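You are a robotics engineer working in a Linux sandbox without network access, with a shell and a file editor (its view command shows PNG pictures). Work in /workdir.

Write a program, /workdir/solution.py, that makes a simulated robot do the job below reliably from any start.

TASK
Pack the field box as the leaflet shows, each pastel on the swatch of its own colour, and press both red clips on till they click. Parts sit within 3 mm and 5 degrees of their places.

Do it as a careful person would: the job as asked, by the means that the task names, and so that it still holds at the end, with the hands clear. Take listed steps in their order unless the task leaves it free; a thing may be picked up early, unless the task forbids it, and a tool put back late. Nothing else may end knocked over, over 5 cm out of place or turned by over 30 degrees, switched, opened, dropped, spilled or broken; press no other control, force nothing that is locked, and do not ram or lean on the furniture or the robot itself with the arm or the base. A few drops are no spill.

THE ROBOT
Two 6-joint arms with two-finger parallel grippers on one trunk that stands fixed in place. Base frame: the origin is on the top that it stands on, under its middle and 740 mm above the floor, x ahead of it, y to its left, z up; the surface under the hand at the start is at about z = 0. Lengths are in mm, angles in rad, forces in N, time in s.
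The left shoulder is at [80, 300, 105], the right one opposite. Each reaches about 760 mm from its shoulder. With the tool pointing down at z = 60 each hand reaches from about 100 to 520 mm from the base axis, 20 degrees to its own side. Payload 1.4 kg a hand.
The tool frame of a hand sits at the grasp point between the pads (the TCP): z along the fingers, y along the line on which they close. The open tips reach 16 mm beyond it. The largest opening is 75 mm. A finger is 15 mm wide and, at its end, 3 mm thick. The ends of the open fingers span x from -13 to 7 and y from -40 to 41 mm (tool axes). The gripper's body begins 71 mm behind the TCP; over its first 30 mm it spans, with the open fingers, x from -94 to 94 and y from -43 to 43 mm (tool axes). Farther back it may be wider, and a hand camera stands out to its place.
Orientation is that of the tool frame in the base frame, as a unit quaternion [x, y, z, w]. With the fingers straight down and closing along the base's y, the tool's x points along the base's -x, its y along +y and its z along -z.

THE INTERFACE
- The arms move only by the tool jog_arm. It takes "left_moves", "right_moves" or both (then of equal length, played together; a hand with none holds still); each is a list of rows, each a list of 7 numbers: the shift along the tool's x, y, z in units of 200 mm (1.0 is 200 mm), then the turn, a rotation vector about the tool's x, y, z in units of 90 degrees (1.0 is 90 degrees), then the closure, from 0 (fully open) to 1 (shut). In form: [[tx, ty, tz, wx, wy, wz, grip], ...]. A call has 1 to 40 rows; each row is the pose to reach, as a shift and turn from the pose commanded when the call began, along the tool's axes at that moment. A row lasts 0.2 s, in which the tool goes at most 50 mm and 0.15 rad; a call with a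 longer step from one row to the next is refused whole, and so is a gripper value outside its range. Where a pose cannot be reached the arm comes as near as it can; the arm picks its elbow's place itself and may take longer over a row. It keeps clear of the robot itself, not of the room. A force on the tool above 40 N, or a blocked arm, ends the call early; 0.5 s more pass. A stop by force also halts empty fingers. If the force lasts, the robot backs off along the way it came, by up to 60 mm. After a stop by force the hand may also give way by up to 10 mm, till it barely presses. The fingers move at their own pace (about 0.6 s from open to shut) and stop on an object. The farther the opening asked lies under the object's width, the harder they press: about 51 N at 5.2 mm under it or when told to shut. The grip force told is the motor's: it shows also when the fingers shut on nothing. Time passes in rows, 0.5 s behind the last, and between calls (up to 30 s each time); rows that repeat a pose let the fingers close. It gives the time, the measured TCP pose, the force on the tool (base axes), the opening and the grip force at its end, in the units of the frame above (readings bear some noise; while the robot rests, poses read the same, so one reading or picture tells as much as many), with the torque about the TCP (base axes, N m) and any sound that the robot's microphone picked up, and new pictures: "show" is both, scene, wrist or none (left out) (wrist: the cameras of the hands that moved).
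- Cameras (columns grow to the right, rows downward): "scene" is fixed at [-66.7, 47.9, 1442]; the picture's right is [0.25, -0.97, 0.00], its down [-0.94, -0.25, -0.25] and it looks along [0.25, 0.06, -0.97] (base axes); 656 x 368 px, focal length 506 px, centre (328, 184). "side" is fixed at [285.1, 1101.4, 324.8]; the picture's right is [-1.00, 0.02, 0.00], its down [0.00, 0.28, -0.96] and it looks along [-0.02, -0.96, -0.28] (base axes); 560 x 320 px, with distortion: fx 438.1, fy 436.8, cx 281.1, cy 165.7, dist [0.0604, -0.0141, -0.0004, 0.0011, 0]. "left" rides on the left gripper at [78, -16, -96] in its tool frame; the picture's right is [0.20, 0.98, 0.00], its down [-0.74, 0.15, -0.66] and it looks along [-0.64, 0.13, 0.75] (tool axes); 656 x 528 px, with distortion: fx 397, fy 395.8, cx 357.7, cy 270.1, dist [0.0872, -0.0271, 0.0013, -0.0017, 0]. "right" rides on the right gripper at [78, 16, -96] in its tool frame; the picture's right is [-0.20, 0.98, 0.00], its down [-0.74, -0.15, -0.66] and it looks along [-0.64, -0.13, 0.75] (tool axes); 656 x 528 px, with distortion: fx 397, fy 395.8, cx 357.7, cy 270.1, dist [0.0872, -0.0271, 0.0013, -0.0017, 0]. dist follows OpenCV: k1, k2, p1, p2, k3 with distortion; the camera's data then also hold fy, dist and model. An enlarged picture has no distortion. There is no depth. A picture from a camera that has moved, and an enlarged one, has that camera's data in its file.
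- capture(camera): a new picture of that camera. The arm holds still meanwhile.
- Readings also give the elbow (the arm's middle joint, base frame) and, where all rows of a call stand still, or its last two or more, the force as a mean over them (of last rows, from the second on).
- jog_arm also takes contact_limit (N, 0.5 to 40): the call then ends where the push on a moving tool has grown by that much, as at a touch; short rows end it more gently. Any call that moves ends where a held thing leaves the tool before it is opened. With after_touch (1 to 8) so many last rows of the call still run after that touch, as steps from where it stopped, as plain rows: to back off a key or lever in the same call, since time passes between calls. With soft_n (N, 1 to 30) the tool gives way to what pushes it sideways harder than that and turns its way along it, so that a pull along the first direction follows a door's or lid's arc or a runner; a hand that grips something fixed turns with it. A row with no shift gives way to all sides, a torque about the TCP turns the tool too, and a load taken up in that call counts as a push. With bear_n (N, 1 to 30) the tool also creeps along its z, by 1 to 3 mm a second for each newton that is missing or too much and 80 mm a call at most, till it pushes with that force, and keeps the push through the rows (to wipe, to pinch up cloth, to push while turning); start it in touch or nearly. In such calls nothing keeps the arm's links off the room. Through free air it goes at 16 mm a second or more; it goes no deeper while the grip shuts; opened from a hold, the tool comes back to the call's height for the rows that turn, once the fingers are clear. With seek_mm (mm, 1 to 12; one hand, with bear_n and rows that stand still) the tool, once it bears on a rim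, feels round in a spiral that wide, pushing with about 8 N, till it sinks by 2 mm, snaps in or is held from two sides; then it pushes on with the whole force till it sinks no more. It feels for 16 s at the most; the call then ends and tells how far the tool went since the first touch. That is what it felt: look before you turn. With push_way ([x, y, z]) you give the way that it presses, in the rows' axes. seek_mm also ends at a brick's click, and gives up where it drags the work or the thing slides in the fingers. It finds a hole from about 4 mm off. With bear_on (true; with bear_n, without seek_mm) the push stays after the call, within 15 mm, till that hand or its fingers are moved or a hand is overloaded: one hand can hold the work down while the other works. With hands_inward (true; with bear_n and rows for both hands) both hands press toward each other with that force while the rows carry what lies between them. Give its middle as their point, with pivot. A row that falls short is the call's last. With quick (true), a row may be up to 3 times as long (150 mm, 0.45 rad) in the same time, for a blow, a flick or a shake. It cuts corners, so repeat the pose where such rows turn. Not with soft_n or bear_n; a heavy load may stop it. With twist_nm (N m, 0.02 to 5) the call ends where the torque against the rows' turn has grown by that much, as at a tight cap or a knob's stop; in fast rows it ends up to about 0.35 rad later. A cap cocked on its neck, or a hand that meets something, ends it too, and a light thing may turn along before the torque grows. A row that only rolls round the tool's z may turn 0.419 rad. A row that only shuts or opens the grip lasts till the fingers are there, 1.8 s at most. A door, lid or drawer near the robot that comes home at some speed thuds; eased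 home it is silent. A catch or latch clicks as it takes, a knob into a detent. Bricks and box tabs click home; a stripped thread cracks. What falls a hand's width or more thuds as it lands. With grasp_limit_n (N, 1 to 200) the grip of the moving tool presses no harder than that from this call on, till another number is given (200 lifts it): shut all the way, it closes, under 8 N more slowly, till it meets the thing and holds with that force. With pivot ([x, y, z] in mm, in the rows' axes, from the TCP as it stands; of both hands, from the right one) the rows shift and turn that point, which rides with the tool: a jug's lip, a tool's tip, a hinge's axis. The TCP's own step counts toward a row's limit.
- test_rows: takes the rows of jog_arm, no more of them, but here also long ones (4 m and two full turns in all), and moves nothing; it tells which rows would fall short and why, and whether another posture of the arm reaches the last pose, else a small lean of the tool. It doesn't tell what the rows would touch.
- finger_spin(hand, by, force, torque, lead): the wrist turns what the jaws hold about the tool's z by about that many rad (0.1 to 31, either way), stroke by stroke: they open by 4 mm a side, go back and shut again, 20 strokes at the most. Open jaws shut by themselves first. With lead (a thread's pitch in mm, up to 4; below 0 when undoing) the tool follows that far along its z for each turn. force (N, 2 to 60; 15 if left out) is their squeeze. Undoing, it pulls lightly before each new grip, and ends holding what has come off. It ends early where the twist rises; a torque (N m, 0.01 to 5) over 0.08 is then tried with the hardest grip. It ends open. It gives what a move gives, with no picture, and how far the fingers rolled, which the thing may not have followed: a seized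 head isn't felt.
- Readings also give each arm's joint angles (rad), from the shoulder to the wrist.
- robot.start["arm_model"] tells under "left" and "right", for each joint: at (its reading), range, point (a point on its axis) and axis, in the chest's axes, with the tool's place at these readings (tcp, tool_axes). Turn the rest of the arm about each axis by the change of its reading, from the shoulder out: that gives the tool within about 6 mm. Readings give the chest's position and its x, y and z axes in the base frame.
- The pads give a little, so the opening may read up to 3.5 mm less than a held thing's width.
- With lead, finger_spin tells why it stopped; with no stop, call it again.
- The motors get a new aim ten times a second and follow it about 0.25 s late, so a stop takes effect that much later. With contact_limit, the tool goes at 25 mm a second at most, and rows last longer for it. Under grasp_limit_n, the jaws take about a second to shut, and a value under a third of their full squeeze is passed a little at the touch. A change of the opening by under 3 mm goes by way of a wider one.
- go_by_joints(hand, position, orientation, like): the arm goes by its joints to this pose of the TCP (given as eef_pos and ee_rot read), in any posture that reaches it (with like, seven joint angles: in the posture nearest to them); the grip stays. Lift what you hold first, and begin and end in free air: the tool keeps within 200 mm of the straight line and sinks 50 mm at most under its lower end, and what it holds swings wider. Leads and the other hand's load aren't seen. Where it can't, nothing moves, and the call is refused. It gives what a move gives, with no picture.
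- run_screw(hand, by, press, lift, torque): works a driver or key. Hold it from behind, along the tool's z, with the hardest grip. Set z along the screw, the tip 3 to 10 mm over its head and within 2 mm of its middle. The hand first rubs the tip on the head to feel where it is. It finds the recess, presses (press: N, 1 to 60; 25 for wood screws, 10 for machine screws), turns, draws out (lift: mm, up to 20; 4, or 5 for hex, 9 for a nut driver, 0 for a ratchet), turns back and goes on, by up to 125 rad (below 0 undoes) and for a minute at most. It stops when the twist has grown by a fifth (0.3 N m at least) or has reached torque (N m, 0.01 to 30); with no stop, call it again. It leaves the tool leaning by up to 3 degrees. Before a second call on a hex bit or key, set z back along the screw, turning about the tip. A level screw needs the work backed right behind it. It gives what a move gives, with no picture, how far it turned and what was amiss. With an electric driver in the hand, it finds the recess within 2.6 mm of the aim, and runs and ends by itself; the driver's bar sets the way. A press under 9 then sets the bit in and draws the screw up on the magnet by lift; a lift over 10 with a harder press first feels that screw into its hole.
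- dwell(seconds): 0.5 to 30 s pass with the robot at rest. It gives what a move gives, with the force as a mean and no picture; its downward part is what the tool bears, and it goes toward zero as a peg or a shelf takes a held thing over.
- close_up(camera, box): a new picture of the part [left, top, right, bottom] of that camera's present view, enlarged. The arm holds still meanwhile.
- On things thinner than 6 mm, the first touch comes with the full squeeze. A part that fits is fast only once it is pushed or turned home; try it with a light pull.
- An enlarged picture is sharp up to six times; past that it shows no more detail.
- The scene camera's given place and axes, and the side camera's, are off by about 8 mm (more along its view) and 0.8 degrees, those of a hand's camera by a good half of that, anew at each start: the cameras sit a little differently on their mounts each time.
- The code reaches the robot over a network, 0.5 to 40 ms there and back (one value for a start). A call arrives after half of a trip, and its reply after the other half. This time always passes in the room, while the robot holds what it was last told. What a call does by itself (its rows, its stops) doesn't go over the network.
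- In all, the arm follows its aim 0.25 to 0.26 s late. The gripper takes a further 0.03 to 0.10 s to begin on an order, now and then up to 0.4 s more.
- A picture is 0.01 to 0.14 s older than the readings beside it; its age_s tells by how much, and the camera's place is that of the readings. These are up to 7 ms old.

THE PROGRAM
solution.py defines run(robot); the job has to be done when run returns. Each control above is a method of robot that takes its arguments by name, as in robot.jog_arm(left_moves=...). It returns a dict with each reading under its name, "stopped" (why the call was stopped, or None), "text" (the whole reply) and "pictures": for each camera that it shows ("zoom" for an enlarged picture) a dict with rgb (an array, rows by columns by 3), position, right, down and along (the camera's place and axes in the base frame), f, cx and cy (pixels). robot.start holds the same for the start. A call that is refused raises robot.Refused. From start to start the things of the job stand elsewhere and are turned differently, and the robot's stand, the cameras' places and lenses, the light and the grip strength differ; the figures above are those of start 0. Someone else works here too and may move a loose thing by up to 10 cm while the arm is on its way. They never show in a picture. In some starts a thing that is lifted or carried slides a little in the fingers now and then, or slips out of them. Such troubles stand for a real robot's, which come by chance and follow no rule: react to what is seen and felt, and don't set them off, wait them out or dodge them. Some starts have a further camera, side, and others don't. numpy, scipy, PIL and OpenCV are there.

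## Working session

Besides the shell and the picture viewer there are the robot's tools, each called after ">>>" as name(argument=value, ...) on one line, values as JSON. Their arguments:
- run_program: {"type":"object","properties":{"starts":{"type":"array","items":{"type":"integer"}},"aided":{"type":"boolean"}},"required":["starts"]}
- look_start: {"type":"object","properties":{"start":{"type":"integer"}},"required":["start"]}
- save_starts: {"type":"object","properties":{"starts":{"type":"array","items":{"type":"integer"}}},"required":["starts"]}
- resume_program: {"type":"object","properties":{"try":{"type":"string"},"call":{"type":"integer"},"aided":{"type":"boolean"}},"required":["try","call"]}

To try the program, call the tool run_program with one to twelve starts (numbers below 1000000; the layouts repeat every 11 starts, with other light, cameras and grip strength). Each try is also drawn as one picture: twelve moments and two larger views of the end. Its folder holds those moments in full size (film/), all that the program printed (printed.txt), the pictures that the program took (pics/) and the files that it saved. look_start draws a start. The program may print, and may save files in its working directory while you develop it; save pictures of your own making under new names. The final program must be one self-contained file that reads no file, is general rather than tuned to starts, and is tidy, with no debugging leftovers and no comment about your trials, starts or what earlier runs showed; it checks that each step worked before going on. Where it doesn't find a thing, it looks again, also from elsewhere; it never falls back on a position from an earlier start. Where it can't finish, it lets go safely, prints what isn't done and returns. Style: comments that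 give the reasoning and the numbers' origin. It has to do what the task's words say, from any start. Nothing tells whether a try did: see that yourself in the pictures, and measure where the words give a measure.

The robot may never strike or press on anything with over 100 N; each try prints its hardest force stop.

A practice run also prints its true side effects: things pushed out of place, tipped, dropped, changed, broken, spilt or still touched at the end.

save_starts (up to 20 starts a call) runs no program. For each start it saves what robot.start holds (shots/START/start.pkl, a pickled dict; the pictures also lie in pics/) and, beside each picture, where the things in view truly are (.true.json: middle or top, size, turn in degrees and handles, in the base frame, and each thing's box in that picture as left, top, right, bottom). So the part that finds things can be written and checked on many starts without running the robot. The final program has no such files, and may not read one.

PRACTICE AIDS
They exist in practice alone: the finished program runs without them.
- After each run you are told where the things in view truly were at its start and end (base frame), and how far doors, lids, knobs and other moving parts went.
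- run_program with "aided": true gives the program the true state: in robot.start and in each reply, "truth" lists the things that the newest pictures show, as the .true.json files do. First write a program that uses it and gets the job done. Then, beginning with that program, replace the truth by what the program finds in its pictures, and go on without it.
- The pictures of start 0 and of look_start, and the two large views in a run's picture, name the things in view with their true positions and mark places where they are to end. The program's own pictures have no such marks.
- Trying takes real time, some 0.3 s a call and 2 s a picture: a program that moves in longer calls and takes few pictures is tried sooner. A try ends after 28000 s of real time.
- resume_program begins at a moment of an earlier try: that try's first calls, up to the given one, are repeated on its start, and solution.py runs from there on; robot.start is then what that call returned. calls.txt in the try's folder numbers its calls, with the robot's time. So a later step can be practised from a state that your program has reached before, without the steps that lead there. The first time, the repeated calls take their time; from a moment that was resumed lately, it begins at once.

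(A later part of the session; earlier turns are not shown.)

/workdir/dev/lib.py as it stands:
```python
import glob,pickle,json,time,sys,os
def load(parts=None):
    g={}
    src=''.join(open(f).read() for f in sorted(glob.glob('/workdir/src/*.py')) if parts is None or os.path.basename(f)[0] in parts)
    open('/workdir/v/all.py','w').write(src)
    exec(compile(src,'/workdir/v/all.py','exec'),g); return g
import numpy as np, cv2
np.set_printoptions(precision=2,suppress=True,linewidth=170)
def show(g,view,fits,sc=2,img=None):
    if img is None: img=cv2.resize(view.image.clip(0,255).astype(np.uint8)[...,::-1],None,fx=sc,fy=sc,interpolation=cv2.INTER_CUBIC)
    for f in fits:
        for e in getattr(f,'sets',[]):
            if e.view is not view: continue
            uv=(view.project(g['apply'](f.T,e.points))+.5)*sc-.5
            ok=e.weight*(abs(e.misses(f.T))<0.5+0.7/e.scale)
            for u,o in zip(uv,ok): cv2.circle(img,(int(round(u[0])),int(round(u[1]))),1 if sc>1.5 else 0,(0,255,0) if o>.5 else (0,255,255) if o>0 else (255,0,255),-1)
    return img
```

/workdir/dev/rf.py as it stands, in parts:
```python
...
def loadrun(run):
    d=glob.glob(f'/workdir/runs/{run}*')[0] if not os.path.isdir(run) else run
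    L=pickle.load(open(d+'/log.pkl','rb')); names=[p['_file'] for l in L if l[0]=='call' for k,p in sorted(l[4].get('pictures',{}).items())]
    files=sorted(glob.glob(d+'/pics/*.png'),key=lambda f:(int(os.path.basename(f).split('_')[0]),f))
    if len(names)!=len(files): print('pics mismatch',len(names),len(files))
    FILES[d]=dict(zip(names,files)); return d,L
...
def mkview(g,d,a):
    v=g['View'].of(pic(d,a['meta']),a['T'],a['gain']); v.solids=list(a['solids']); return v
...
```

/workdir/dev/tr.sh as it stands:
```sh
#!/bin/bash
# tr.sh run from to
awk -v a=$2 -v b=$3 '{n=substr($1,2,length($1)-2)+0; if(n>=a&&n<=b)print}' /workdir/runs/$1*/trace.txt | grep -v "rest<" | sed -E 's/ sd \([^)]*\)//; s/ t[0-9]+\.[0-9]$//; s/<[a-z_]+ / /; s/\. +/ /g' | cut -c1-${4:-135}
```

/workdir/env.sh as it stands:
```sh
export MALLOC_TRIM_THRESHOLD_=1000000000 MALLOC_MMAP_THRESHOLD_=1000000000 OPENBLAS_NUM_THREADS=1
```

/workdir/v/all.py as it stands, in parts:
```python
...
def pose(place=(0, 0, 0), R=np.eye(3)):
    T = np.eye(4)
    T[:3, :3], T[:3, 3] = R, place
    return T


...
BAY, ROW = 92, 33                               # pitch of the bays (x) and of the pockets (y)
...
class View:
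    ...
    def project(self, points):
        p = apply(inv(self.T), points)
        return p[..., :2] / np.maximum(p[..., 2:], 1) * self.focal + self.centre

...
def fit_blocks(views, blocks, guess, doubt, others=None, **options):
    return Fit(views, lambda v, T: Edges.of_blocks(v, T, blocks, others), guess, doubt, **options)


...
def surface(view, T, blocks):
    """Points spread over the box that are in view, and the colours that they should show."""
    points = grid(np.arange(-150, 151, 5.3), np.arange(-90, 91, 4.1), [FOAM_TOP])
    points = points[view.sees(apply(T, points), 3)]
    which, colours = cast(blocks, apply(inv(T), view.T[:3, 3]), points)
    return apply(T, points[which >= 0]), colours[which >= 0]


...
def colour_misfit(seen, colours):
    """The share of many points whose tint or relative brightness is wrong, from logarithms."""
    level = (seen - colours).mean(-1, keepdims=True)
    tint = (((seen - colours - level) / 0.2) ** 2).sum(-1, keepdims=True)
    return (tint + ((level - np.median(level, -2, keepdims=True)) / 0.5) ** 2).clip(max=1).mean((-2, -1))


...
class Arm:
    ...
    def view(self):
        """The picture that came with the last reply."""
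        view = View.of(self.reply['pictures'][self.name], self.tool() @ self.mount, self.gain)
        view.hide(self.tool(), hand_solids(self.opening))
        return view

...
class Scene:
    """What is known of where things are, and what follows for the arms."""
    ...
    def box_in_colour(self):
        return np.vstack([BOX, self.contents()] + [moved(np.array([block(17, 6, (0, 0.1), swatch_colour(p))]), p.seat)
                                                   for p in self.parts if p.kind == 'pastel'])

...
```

View /workdir/v/r.png

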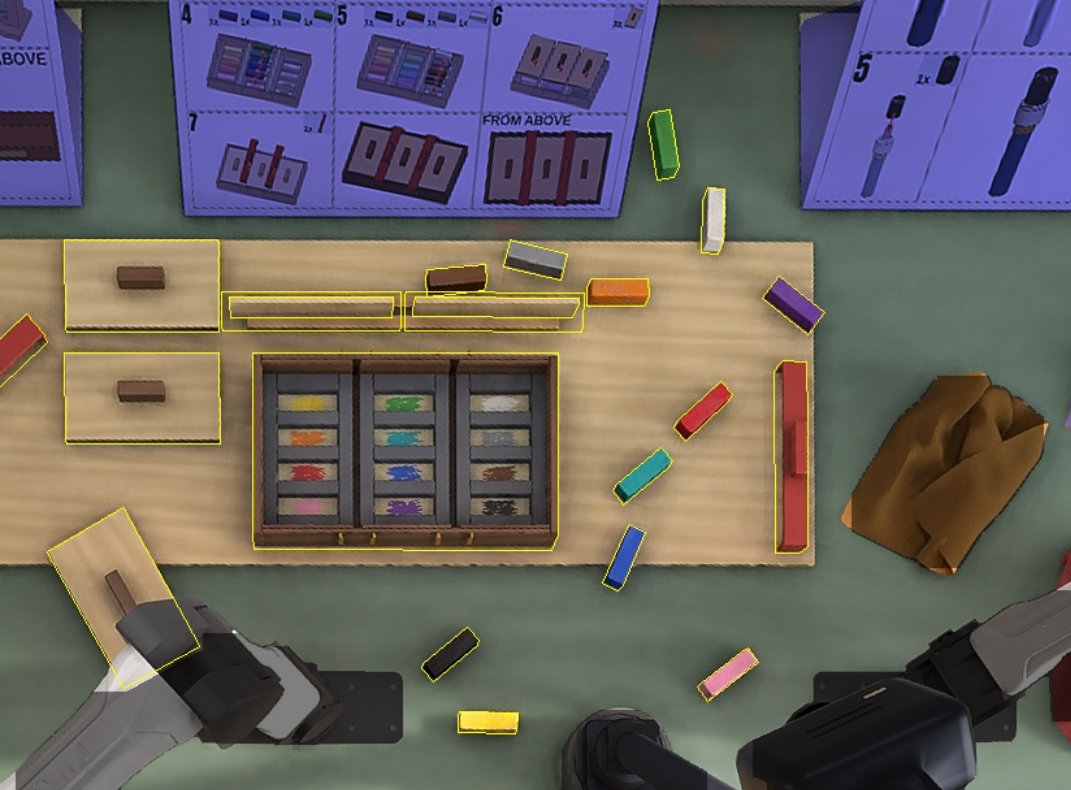

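```bash
cd /workdir/dev; . ../env.sh; python3 - <<'E'
import pickle,glob,re
for d in sorted(glob.glob('/workdir/runs/01[56]*')):
    L=pickle.load(open(d+'/log.pkl','rb')); tr={int(l[1:l.index(']')]):l for l in open(d+'/trace.txt') if l[0]=='[' and ' err ' in l}
    for l in L:
        if l[0]=='call':
            k=[k for k in l[4] if 'out of reach' in k]
            if k: print(d[-10:],l[1],str(l[4][k[0]])[:70],'|',tr.get(l[1],'')[:95].strip())
            if l[4].get('stopped'): print(d[-10:],l[1],'STOP',l[4]['stopped'][:200])
E
./tr.sh 016_start5 126 132 120;./tr.sh 016_start5 168 177 120; ./tr.sh 016_start6 168 172 120; ./tr.sh 016_start8 101 105 120; ./tr.sh 016_start8 342 347 120;./tr.sh 016_start8 536 540 120
```

```text
015_start1 90 STOP stopped in row 15 (right hand): the force on the tool passed its limit at 42 N (the readings are from after the stop); the commanded pose is now the measured one
015_start1 95 STOP stopped in row 6 (right hand): the arm was blocked (forearm on something outside); the commanded pose is now the measured one
015_start1 180 STOP stopped in row 15 (right hand): the arm was blocked (forearm on something outside); the commanded pose is now the measured one
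015_start1 185 STOP stopped in row 6 (right hand): the arm was blocked (forearm on something outside); the commanded pose is now the measured one
015_start1 224 STOP stopped in row 14 (right hand): the force on the tool passed its limit at 40 N (the readings are from after the stop); the commanded pose is now the measured one
015_start1 229 STOP stopped in row 6 (right hand): the arm was blocked (forearm on something outside); the commanded pose is now the measured one
015_start1 266 STOP stopped in row 15 (right hand): the arm was blocked (hand on something outside); the commanded pose is now the measured one
015_start2 107 STOP stopped in row 15 (right hand): the arm was blocked (forearm on something outside); the commanded pose is now the measured one
015_start2 112 STOP stopped in row 6 (right hand): the arm was blocked (forearm on something outside); the commanded pose is now the measured one
015_start2 169 STOP stopped in row 16 (right hand): the arm was blocked (forearm on something outside); the commanded pose is now the measured one
015_start2 174 STOP stopped in row 6 (right hand): the arm was blocked (forearm on something outside); the commanded pose is now the measured one
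015_start2 227 STOP stopped in row 17 (right hand): the arm was blocked (forearm on something outside); the commanded pose is now the measured one
015_start2 232 STOP stopped in row 6 (right hand): the arm was blocked (forearm on something outside); the commanded pose is now the measured one
015_start2 324 STOP stopped in row 17 (right hand): the arm was blocked (forearm on something outside); the commanded pose is now the measured one
015_start2 329 STOP stopped in row 6 (right hand): the arm was blocked (forearm on something outside); the commanded pose is now the measured one
015_start2 356 STOP stopped in row 17 (right hand): the arm was blocked (forearm on something outside); the commanded pose is now the measured one
015_start2 361 STOP stopped in row 6 (right hand): the arm was blocked (forearm on something outside); the commanded pose is now the measured one
015_start2 378 STOP stopped in row 17 (right hand): the arm was blocked (forearm on something outside); the commanded pose is now the measured one
015_start2 383 STOP stopped in row 6 (right hand): the arm was blocked (forearm on something outside); the commanded pose is now the measured one
015_start3 78 STOP stopped in row 15 (right hand): the force on the tool passed its limit at 44 N (the readings are from after the stop); the commanded pose is now the measured one
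015_start3 102 STOP stopped in row 6 (right hand): the arm was blocked (forearm on something outside); the commanded pose is now the measured one
015_start3 233 STOP stopped in row 16 (right hand): the force on the tool passed its limit at 40 N (the readings are from after the stop); the commanded pose is now the measured one
015_start3 238 STOP stopped in row 6 (right hand): the arm was blocked (forearm on something outside); the commanded pose is now the measured one
015_start3 299 STOP stopped in row 16 (right hand): the force on the tool passed its limit at 40 N (the readings are from after the stop); the commanded pose is now the measured one
015_start3 370 STOP stopped in row 15 (right hand): the force on the tool passed its limit at 42 N (the readings are from after the stop); the commanded pose is now the measured one
015_start3 405 STOP stopped in row 16 (right hand): the force on the tool passed its limit at 40 N (the readings are from after the stop); the commanded pose is now the measured one
015_start3 406 STOP stopped in row 1 (right hand): the arm was blocked (forearm on something outside); the commanded pose is now the measured one
015_start3 410 STOP stopped in row 6 (right hand): the arm was blocked (forearm on something outside); the commanded pose is now the measured one
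015_start4 158 STOP stopped in row 13 (right hand): the arm was blocked (forearm on something outside); the commanded pose is now the measured one
015_start4 163 STOP stopped in row 6 (right hand): the arm was blocked (forearm on something outside); the commanded pose is now the measured one
015_start4 197 STOP stopped in row 7 (right hand): the force on the tool passed its limit at 40 N (the readings are from after the stop); the commanded pose is now the measured one
015_start4 202 STOP stopped in row 6 (right hand): the arm was blocked (hand on something outside); the commanded pose is now the measured one
016_start5 128 row 2 (row 2: the arm would meet the robot's body; short by 4.0 mm and | [128] l pick<pack n11 at [ 48. 136.  39.] err (0.1 -0.4 13.1 | -0.5 -0.3 -0.0) F [-0. -1.  1.]
016_start5 129 row 1 (row 1: the arm would meet the robot's body; short by 10.0 mm an | [129] l grip<pick n2 at [ 47. 137.  39.] err (-0.6 0.4 12.5 | -0.0 -0.1 -0.0) F [-0. -0. -1.] w
016_start5 241 row 15 (row 15: the arm would meet the robot's body; short by 4.0 mm a | 
016_start5 242 row 1 (row 1: the arm would meet the robot's body; short by 5.0 mm and | [242] l pick<pack n32 at [143. 232.  97.] err (-17.9 31.5 11.8 | 0.1 -0.0 75.3) F [-1. -0. -1.]
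016_start5 588 STOP stopped in row 8 (right hand): the held thing left the tool; the commanded pose is now the measured one
016_start6 171 STOP stopped in row 8 (left hand): the held thing left the tool; the commanded pose is now the measured one
016_start8 104 STOP stopped in row 11 (left hand): the held thing left the tool; the commanded pose is now the measured one
016_start8 326 row 2 (row 2: the arm would meet the robot's body; short by 4.0 mm and | [326] r pick<pack n10 at [  63. -153.   48.] err (0.1 -0.2 6.5 | 0.1 -0.4 -0.1) F [-0.  1.  1.]
016_start8 327 row 2 (row 2: the arm would meet the robot's body; short by 10.0 mm an | [327] r pick<pack n11 at [  62. -154.   45.] err (-0.7 -1.6 19.4 | -0.3 0.1 -0.1) F [ 0. -0.  1
016_start8 328 row 1 (row 1: the arm would meet the robot's body; short by 11.0 mm an | [328] r grip<pick n2 at [  61. -153.   45.] err (-1.5 -0.7 19.1 | 0.0 0.1 -0.1) F [ 0.  0. -1.]
016_start8 347 row 1 (row 1: joint 4 at its end (1 is at the shoulder); short by 12.0 | [347] r set_down<pack n30 at [160. 107. 112.] err (-0.1 -12.4 16.4 | -0.2 0.1 -0.2) F [-1. -3.
016_start8 367 row 2 (row 2: the arm would meet the robot's body; short by 16.0 mm an | [367] r pick<pack n10 at [  37. -164.   75.] err (-1.7 -13.2 34.8 | 0.0 0.1 -0.1) F [0. 0. 0.]
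016_start8 381 row 2 (row 2: the arm would meet the robot's body; short by 4.0 mm and | [381] r pick<pack n10 at [  38. -152.   45.] err (-0.5 -1.5 4.7 | 0.3 0.1 0.2) F [-0. -0.  1.]
016_start8 382 row 2 (row 2: the arm would meet the robot's body; short by 5.0 mm and | [382] r pick<pack n11 at [  36. -150.   42.] err (-0.7 -0.7 16.2 | 0.1 -0.1 0.1) F [2. 2. 0.] w
016_start8 501 row 3 (row 3: the arm would meet the robot's body; short by 5.0 mm and | [501] l pick<pack n11 at [133. 212.  46.] err (0.7 -3.7 5.8 | -1.1 -0.2 0.0) F [ 1. -1.  2.] w3
016_start8 502 row 1 (row 1: the arm would meet the robot's body; short by 5.0 mm and | [502] l pick<pack n11 at [134. 213.  46.] err (2.4 -2.7 21.7 | -1.2 -0.3 -0.0) F [-0. -1.  1.]
016_start8 503 row 1 (row 1: the arm would meet the robot's body; short by 6.0 mm and | [503] l grip<pick n2 at [133. 216.  44.] err (1.7 0.2 20.1 | -0.5 -0.3 0.2) F [-1.  1. -0.] w21
016_start8 506 row 3 (row 3: joint 4 at its end (1 is at the shoulder); short by 11.0 | [506] l rise<let_go n4 at [133. 215. 101.] err (2.1 -0.8 7.8 | 0.3 -0.1 -0.1) F [ 0. -0. -1.] w
016_start8 518 row 16 (row 16: joint 4 at its end (1 is at the shoulder); short by 4. | [518] l pick<pack n49 at [316. -98.  93.] err (7.2 -10.2 6.1 | -2.5 -0.5 0.3) F [-2.  4. -2.] w
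016_start8 539 row 19 (row 19: joint 4 at its end (1 is at the shoulder); short by 4. | 
016_start8 650 row 2 (row 2: the arm would meet the robot's body; short by 6.0 mm and | [650] r pick<pack n10 at [  61. -153.   49.] err (-1.3 -0.5 8.2 | -0.0 0.1 0.0) F [ 1. -1.  1.]
016_start8 651 row 1 (row 1: the arm would meet the robot's body; short by 8.0 mm and | [651] r pick<pack n11 at [  61. -154.   49.] err (-0.6 -2.0 23.6 | -0.5 0.3 -0.1) F [ 0. -0.  0
016_start8 652 row 1 (row 1: the arm would meet the robot's body; short by 5.0 mm and | [652] r grip<pick n2 at [  61. -155.   48.] err (-0.1 -2.9 23.1 | -0.5 0.3 -0.4) F [ 0. -0.  1.
016_start8 658 row 21 (row 21: joint 4 at its end (1 is at the shoulder); short by 14 | [658] r rest<survey n25 at [ 258. -545.  177.] err (5.8 9.1 8.2 | 2.3 0.9 4.7) F [-1.  2. -1.]
016_start8 681 row 2 (row 2: the arm would meet the robot's body; short by 8.0 mm and | [681] r pick<pack n10 at [  40. -152.   49.] err (1.8 -1.5 7.6 | 0.6 -0.0 -0.1) F [ 1. -1. -1.]
016_start8 682 row 1 (row 1: the arm would meet the robot's body; short by 4.0 mm and | [682] r pick<pack n11 at [  39. -152.   46.] err (0.9 -3.3 20.6 | 1.3 0.1 -0.1) F [ 1. -2. -1.]
016_start8 683 row 1 (row 1: the arm would meet the robot's body; short by 4.0 mm and | [683] r grip<pick n2 at [  39. -152.   45.] err (1.4 -3.4 19.6 | 1.0 0.1 -0.0) F [ 1. -0.  1.]
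016_start8 701 row 3 (row 3: the arm would meet the robot's body; short by 4.0 mm and | [701] r pick<pack n11 at [  62. -154.   51.] err (-0.2 -1.1 24.9 | 0.4 0.1 0.1) F [-0.  0. -1.]
016_start8 746 STOP stopped in row 7 (right hand): the held thing left the tool; the commanded pose is now the measured one
[126] l pick n47 at [ 49 136 92.] err (-0.8 -0.2 0.7 | 0.1 -0.0 -0.0) F [1 0 0.] w37.2 t428
[126]   fit sight sup 1.00 n75 d (-0.2 -2.5 1.9 | -2.4 0.9 0.6)
[127] l pick n11 at [ 48 136 41.] err (0.2 -0.3 -0.2 | 0.1 -0.1 0.0) F [-1 0 0.] w37.2 t430
[127]   fit sight sup 0.96 n75 d (-1.2 -0.3 0.9 | -0.9 1.1 -0.3)
[128] l pick n11 at [ 48 136 39.] err (0.1 -0.4 13.1 | -0.5 -0.3 -0.0) F [-0 -1 1.] w37.2 t432
[129] l grip n2 at [ 47 137 39.] err (-0.6 0.4 12.5 | -0.0 -0.1 -0.0) F [-0 -0 -1.] w18.8 t433
[131] l insert n24 at [349 306 101.] err (-1.6 -3.0 7.0 | -1.2 0.9 -0.0) F [ 0 -1 -0.] w0.0 t439
[131]   fit see_load sup 0.06 n40 d (1.4 -0.1 0.7 | 0.0 0.6 0.2)
[131]   fit see_load sup 0.08 n40 d (2.7 -0.2 0.2 | -0.0 -0.5 0.3)
[131] SETBACK the yellow pastel is not in the fingers as it should be
[132] l grip n2 at [349 309 102.] err (-1.3 -0.1 7.5 | -0.4 0.8 0.1) F [ 0 0 -2.] w0.0 t440
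[168] l pick n11 at [ 39 124 39.] err (1.2 0.7 11.6 | 0.7 -0.4 0.2) F [ 0 -0 0.] w69.6 t555
[169] l grip n2 at [ 39 124 37.] err (1.4 1.4 10.0 | 1.0 -0.6 -0.0) F [2 1 1.] w57.7 t556
[172] l set_down n37 at [259 413 103.] err (-0.3 -6.7 8.8 | -2.4 -0.6 -0.3) F [-0 -0 1.] w0.0 t583
[172]   fit see_load sup 0.00 n50 d (-0.0 0.1 -0.0 | -0.0 0.0 0.0)
[172]   fit see_load sup 0.02 n49 d (0.0 -4.8 3.5 | 0.8 0.0 0.1)
[172] SETBACK the yellow pastel is not in the fingers as it should be
[173] l set_down n8 at [256 413 38.] err (-4.1 -6.9 10.3 | -1.4 0.4 0.2) F [0 1 0.] w0.0 t585
[174] l grip n2 at [255 413 37.] err (-4.5 -7.7 9.1 | -1.3 0.6 0.1) F [-0 -0 0.] w64.4 t587
[175] l rise n4 at [256 414 92.] err (-3.5 -5.9 6.7 | -1.5 0.8 0.1) F [-0 -1 -1.] w64.4 t588
[175] CHOOSE yellow pastel left at [260 420 8.] side 180 pitch 0 cost 0.0 open 31 room 27.1
[176] l pick n22 at [256 415 94.] err (-3.0 -4.1 8.0 | -1.0 0.7 0.1) F [ 0 0 -0.] w31.8 t595
[176]   fit sight sup 0.00 n70 d (0.0 0.0 0.0 | 0.0 -0.0 0.0)
[176]   fit sight sup 0.00 n75 d (0.0 0.0 0.0 | 0.0 0.0 0.0)
[176] SETBACK the yellow pastel is not where it was
[168] l pick n10 at [ 296 -110 48.] err (-0.6 0.9 -2.0 | 0.4 0.5 -0.2) F [-1 2 -0.] w32.4 t564
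[168]   fit sight sup 0.99 n73 d (1.1 -0.7 0.2 | -0.7 0.3 -0.1)
[169] l pick n11 at [ 295 -113 35.] err (-0.4 -1.2 1.0 | -0.2 -0.3 -0.0) F [-0 1 -1.] w31.2 t567
[170] l grip n2 at [ 297 -112 35.] err (1.8 0.6 1.0 | 0.0 -0.1 0.3) F [ 2 -2 1.] w16.3 t569
[172] SETBACK the left arm was stopped: stopped in row 8 (left hand): the held thing left the tool; the commanded pose i
[172] l insert n23 at [282 -34 94.] err (-9.6 -238.0 0.0 | 0.1 -1.1 -32.5) F [ 0 -0 -1.] w0.3 t571
[101] l pick n10 at [413 -40 47.] err (-0.0 1.0 -1.1 | 0.0 0.3 0.1) F [ 3 -4 1.] w31.3 t326
[101]   fit sight sup 0.86 n75 d (-0.3 0.1 1.8 | 0.3 0.3 0.1)
[102] l pick n11 at [412 -42 30.] err (-0.6 -0.3 -3.4 | 0.1 0.1 -0.0) F [ 0 -2 0.] w31.3 t329
[103] l grip n2 at [413 -42 37.] err (0.5 -1.2 3.7 | -0.2 -0.2 -0.1) F [ 4 -5 2.] w16.6 t331
[105] SETBACK the left arm was stopped: stopped in row 11 (left hand): the held thing left the tool; the commanded pose 
[105] l insert n30 at [347 98 110.] err (110.0 -201.8 14.2 | -1.0 -2.3 46.1) F [-1 -0 -0.] w0.0 t334
[342] r pick n32 at [  42 -153 105.] err (-0.0 0.7 18.0 | -0.6 0.3 -0.1) F [ 0 -0 0.] w30.9 t1024
[342]   fit sight sup 0.96 n75 d (-2.9 1.3 0.5 | -2.0 -0.6 0.2)
[343] r pick n10 at [  39 -152 60.] err (-0.4 -0.8 19.5 | 0.0 -0.0 0.2) F [0 0 1.] w30.9 t1027
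[343]   fit sight sup 0.94 n75 d (-1.3 0.5 0.5 | -0.9 -0.1 -0.1)
[344] r pick n11 at [  38 -152 44.] err (-0.7 -2.3 18.9 | -0.7 0.0 0.0) F [ 0 -1 1.] w30.9 t1030
[345] r grip n2 at [  38 -152 44.] err (-0.5 -2.0 19.3 | -0.3 -0.1 -0.3) F [-0 1 1.] w15.6 t1031
[347] r set_down n30 at [160 107 112.] err (-0.1 -12.4 16.4 | -0.2 0.1 -0.2) F [-1 -3 -2.] w0.0 t1043
[347]   fit see_load sup 0.04 n53 d (0.0 0.3 -0.3 | -0.3 0.0 0.1)
[347]   fit see_load sup 0.05 n54 d (0.0 0.2 -1.5 | -0.3 0.2 0.1)
[347] SETBACK the purple pastel is not in the fingers as it should be
[536] r pick n10 at [288 -88 59.] err (-3.9 -2.4 13.1 | -0.1 0.4 -0.1) F [-0 -1 -1.] w31.2 t1582
[536]   fit sight sup 0.96 n75 d (0.4 0.8 -0.6 | 0.3 -0.1 -0.1)
[537] r pick n11 at [289 -87 43.] err (-2.9 -2.3 13.5 | -0.3 0.2 0.1) F [-1 -1 0.] w31.2 t1585
[538] r grip n2 at [289 -86 43.] err (-3.1 -1.3 13.7 | -0.3 0.2 0.3) F [-2 -3 -1.] w18.9 t1586
[540] r insert n27 at [312 104 110.] err (0.8 -1.1 14.6 | -0.2 -0.5 -0.1) F [1 2 1.] w0.0 t1591
[540]   fit see_load sup 0.10 n48 d (-1.5 -0.0 -1.5 | 0.0 -1.5 -0.1)
[540]   fit see_load sup 0.10 n48 d (-0.8 0.0 -1.5 | 0.0 -2.7 -0.1)
[540] SETBACK the grey pastel is not in the fingers as it should be
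```

```bash
cd /workdir/dev; . ../env.sh; cat > t52.py <<'E'
from rf import *
g=load('abcdef'); globals().update({k:v for k,v in g.items() if k[0]!='_'})
def mis(view,T,blocks):
    points, colours = surface(view, T, blocks)
    seen = view.colours(view.project(points))
    return colour_misfit(np.log(seen + 15), np.log(colours + 15)) if len(points) > 100 else np.nan
SH=((0, ROW, 0), (0, -ROW, 0), (BAY, 0, 0), (-BAY, 0, 0))
for run in ('016_start3','016_start6'):
    d,L=loadrun(run); S=None; last=None
    for l in L:
        if l[0]=='state': S=l[2]
        if l[0]=='fit' and l[2].startswith('see_box<see_both') and abs(l[3]['doubt'][0]-5)<.1:
            a=l[3]; v=mkview(g,d,a); sc=Scene(); by={p.name:p for p in sc.parts}
            for nm,seat,pk in S['parts']: by[nm].seat=np.array(seat); by[nm].packed=pk
            n=sum(p.packed for p in sc.parts)
            if n==last or n%2 and n<14: continue
            last=n; B=sc.box_in_colour()
            sup=[fit_blocks([v],a['blocks'],a['out']@pose(s),a['doubt'],a['others']).support for s in SH]
            print(run[-1],l[1],'packed',n,'sup %.2f'%a['support'],np.array(sup),'misfit %.2f'%mis(v,a['out'],B),np.array([mis(v,a['out']@pose(s),B) for s in SH]))
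E
python3 t52.py
```

```text
3 44 packed 0 sup 0.78 [0.49 0.61 0.77 0.59] misfit 0.31 [0.57 0.47 0.36 0.56]
3 123 packed 2 sup 0.78 [0.62 0.42 0.76 0.51] misfit 0.27 [0.35 0.58 0.9  0.61]
3 176 packed 4 sup 0.80 [0.41 0.35 0.64 0.64] misfit 0.41 [0.67 0.75 0.63 0.48]
3 221 packed 6 sup 0.88 [0.73 0.45 0.7  0.56] misfit 0.36 [0.51 0.61 0.53 0.49]
3 259 packed 8 sup 0.87 [0.42 0.4  0.79 0.61] misfit 0.38 [0.7  0.7  0.52 0.5 ]
3 315 packed 10 sup 0.74 [0.65 0.42 0.36 0.51] misfit 0.41 [0.54 0.65 0.71 0.63]
3 363 packed 12 sup 0.80 [0.31 0.35 0.59 0.64] misfit 0.46 [0.74 0.74 0.67 0.75]
3 394 packed 14 sup 0.93 [0.59 0.67 0.68 0.57] misfit 0.36 [0.62 0.5  0.71 0.75]
3 408 packed 15 sup 0.91 [0.58 0.64 0.93 0.43] misfit 0.42 [0.61 0.66 0.62 0.52]
3 423 packed 16 sup 0.91 [0.65 0.62 0.6  0.62] misfit 0.39 [0.46 0.59 0.64 0.84]
3 435 packed 17 sup 0.85 [0.56 0.4  0.48 0.96] misfit 0.37 [0.51 0.61 0.72 0.21]
6 41 packed 0 sup 0.83 [0.54 0.66 0.81 0.58] misfit 0.22 [0.51 0.41 0.31 0.53]
6 74 packed 2 sup 0.84 [0.59 0.41 0.67 0.7 ] misfit 0.32 [0.53 0.61 0.45 0.44]
6 108 packed 4 sup 0.83 [0.46 0.46 0.66 0.47] misfit 0.36 [0.61 0.62 0.62 0.65]
6 161 packed 6 sup 0.77 [0.52 0.35 0.68 0.7 ] misfit 0.33 [0.54 0.64 0.52 0.32]
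6 275 packed 8 sup 0.85 [0.61 0.57 0.64 0.43] misfit 0.32 [0.58 0.49 0.51 0.62]
6 369 packed 10 sup 0.81 [0.59 0.48 0.45 0.38] misfit 0.31 [0.54 0.61 0.67  nan]
6 442 packed 12 sup 0.91 [0.48 0.66 0.32 0.53] misfit 0.36 [0.72 0.58 0.72  nan]
6 488 packed 14 sup 0.88 [0.57 0.64 0.53 0.6 ] misfit 0.37 [0.66 0.52 0.64 0.62]
6 499 packed 15 sup 0.95 [0.79 0.37 0.28 0.67] misfit 0.47 [0.54 0.75 0.94 0.65]
6 510 packed 16 sup 0.94 [0.65 0.35 0.57 0.29] misfit 0.43 [0.5  0.68 0.65 0.8 ]
6 536 packed 17 sup 0.96 [0.49 0.5  0.95 0.63] misfit 0.20 [0.37 0.47 0.26 0.29]
6 758 packed 18 sup 0.90 [0.62 0.51 0.54 0.93] misfit 0.19 [0.39 0.51 0.4  0.22]
```

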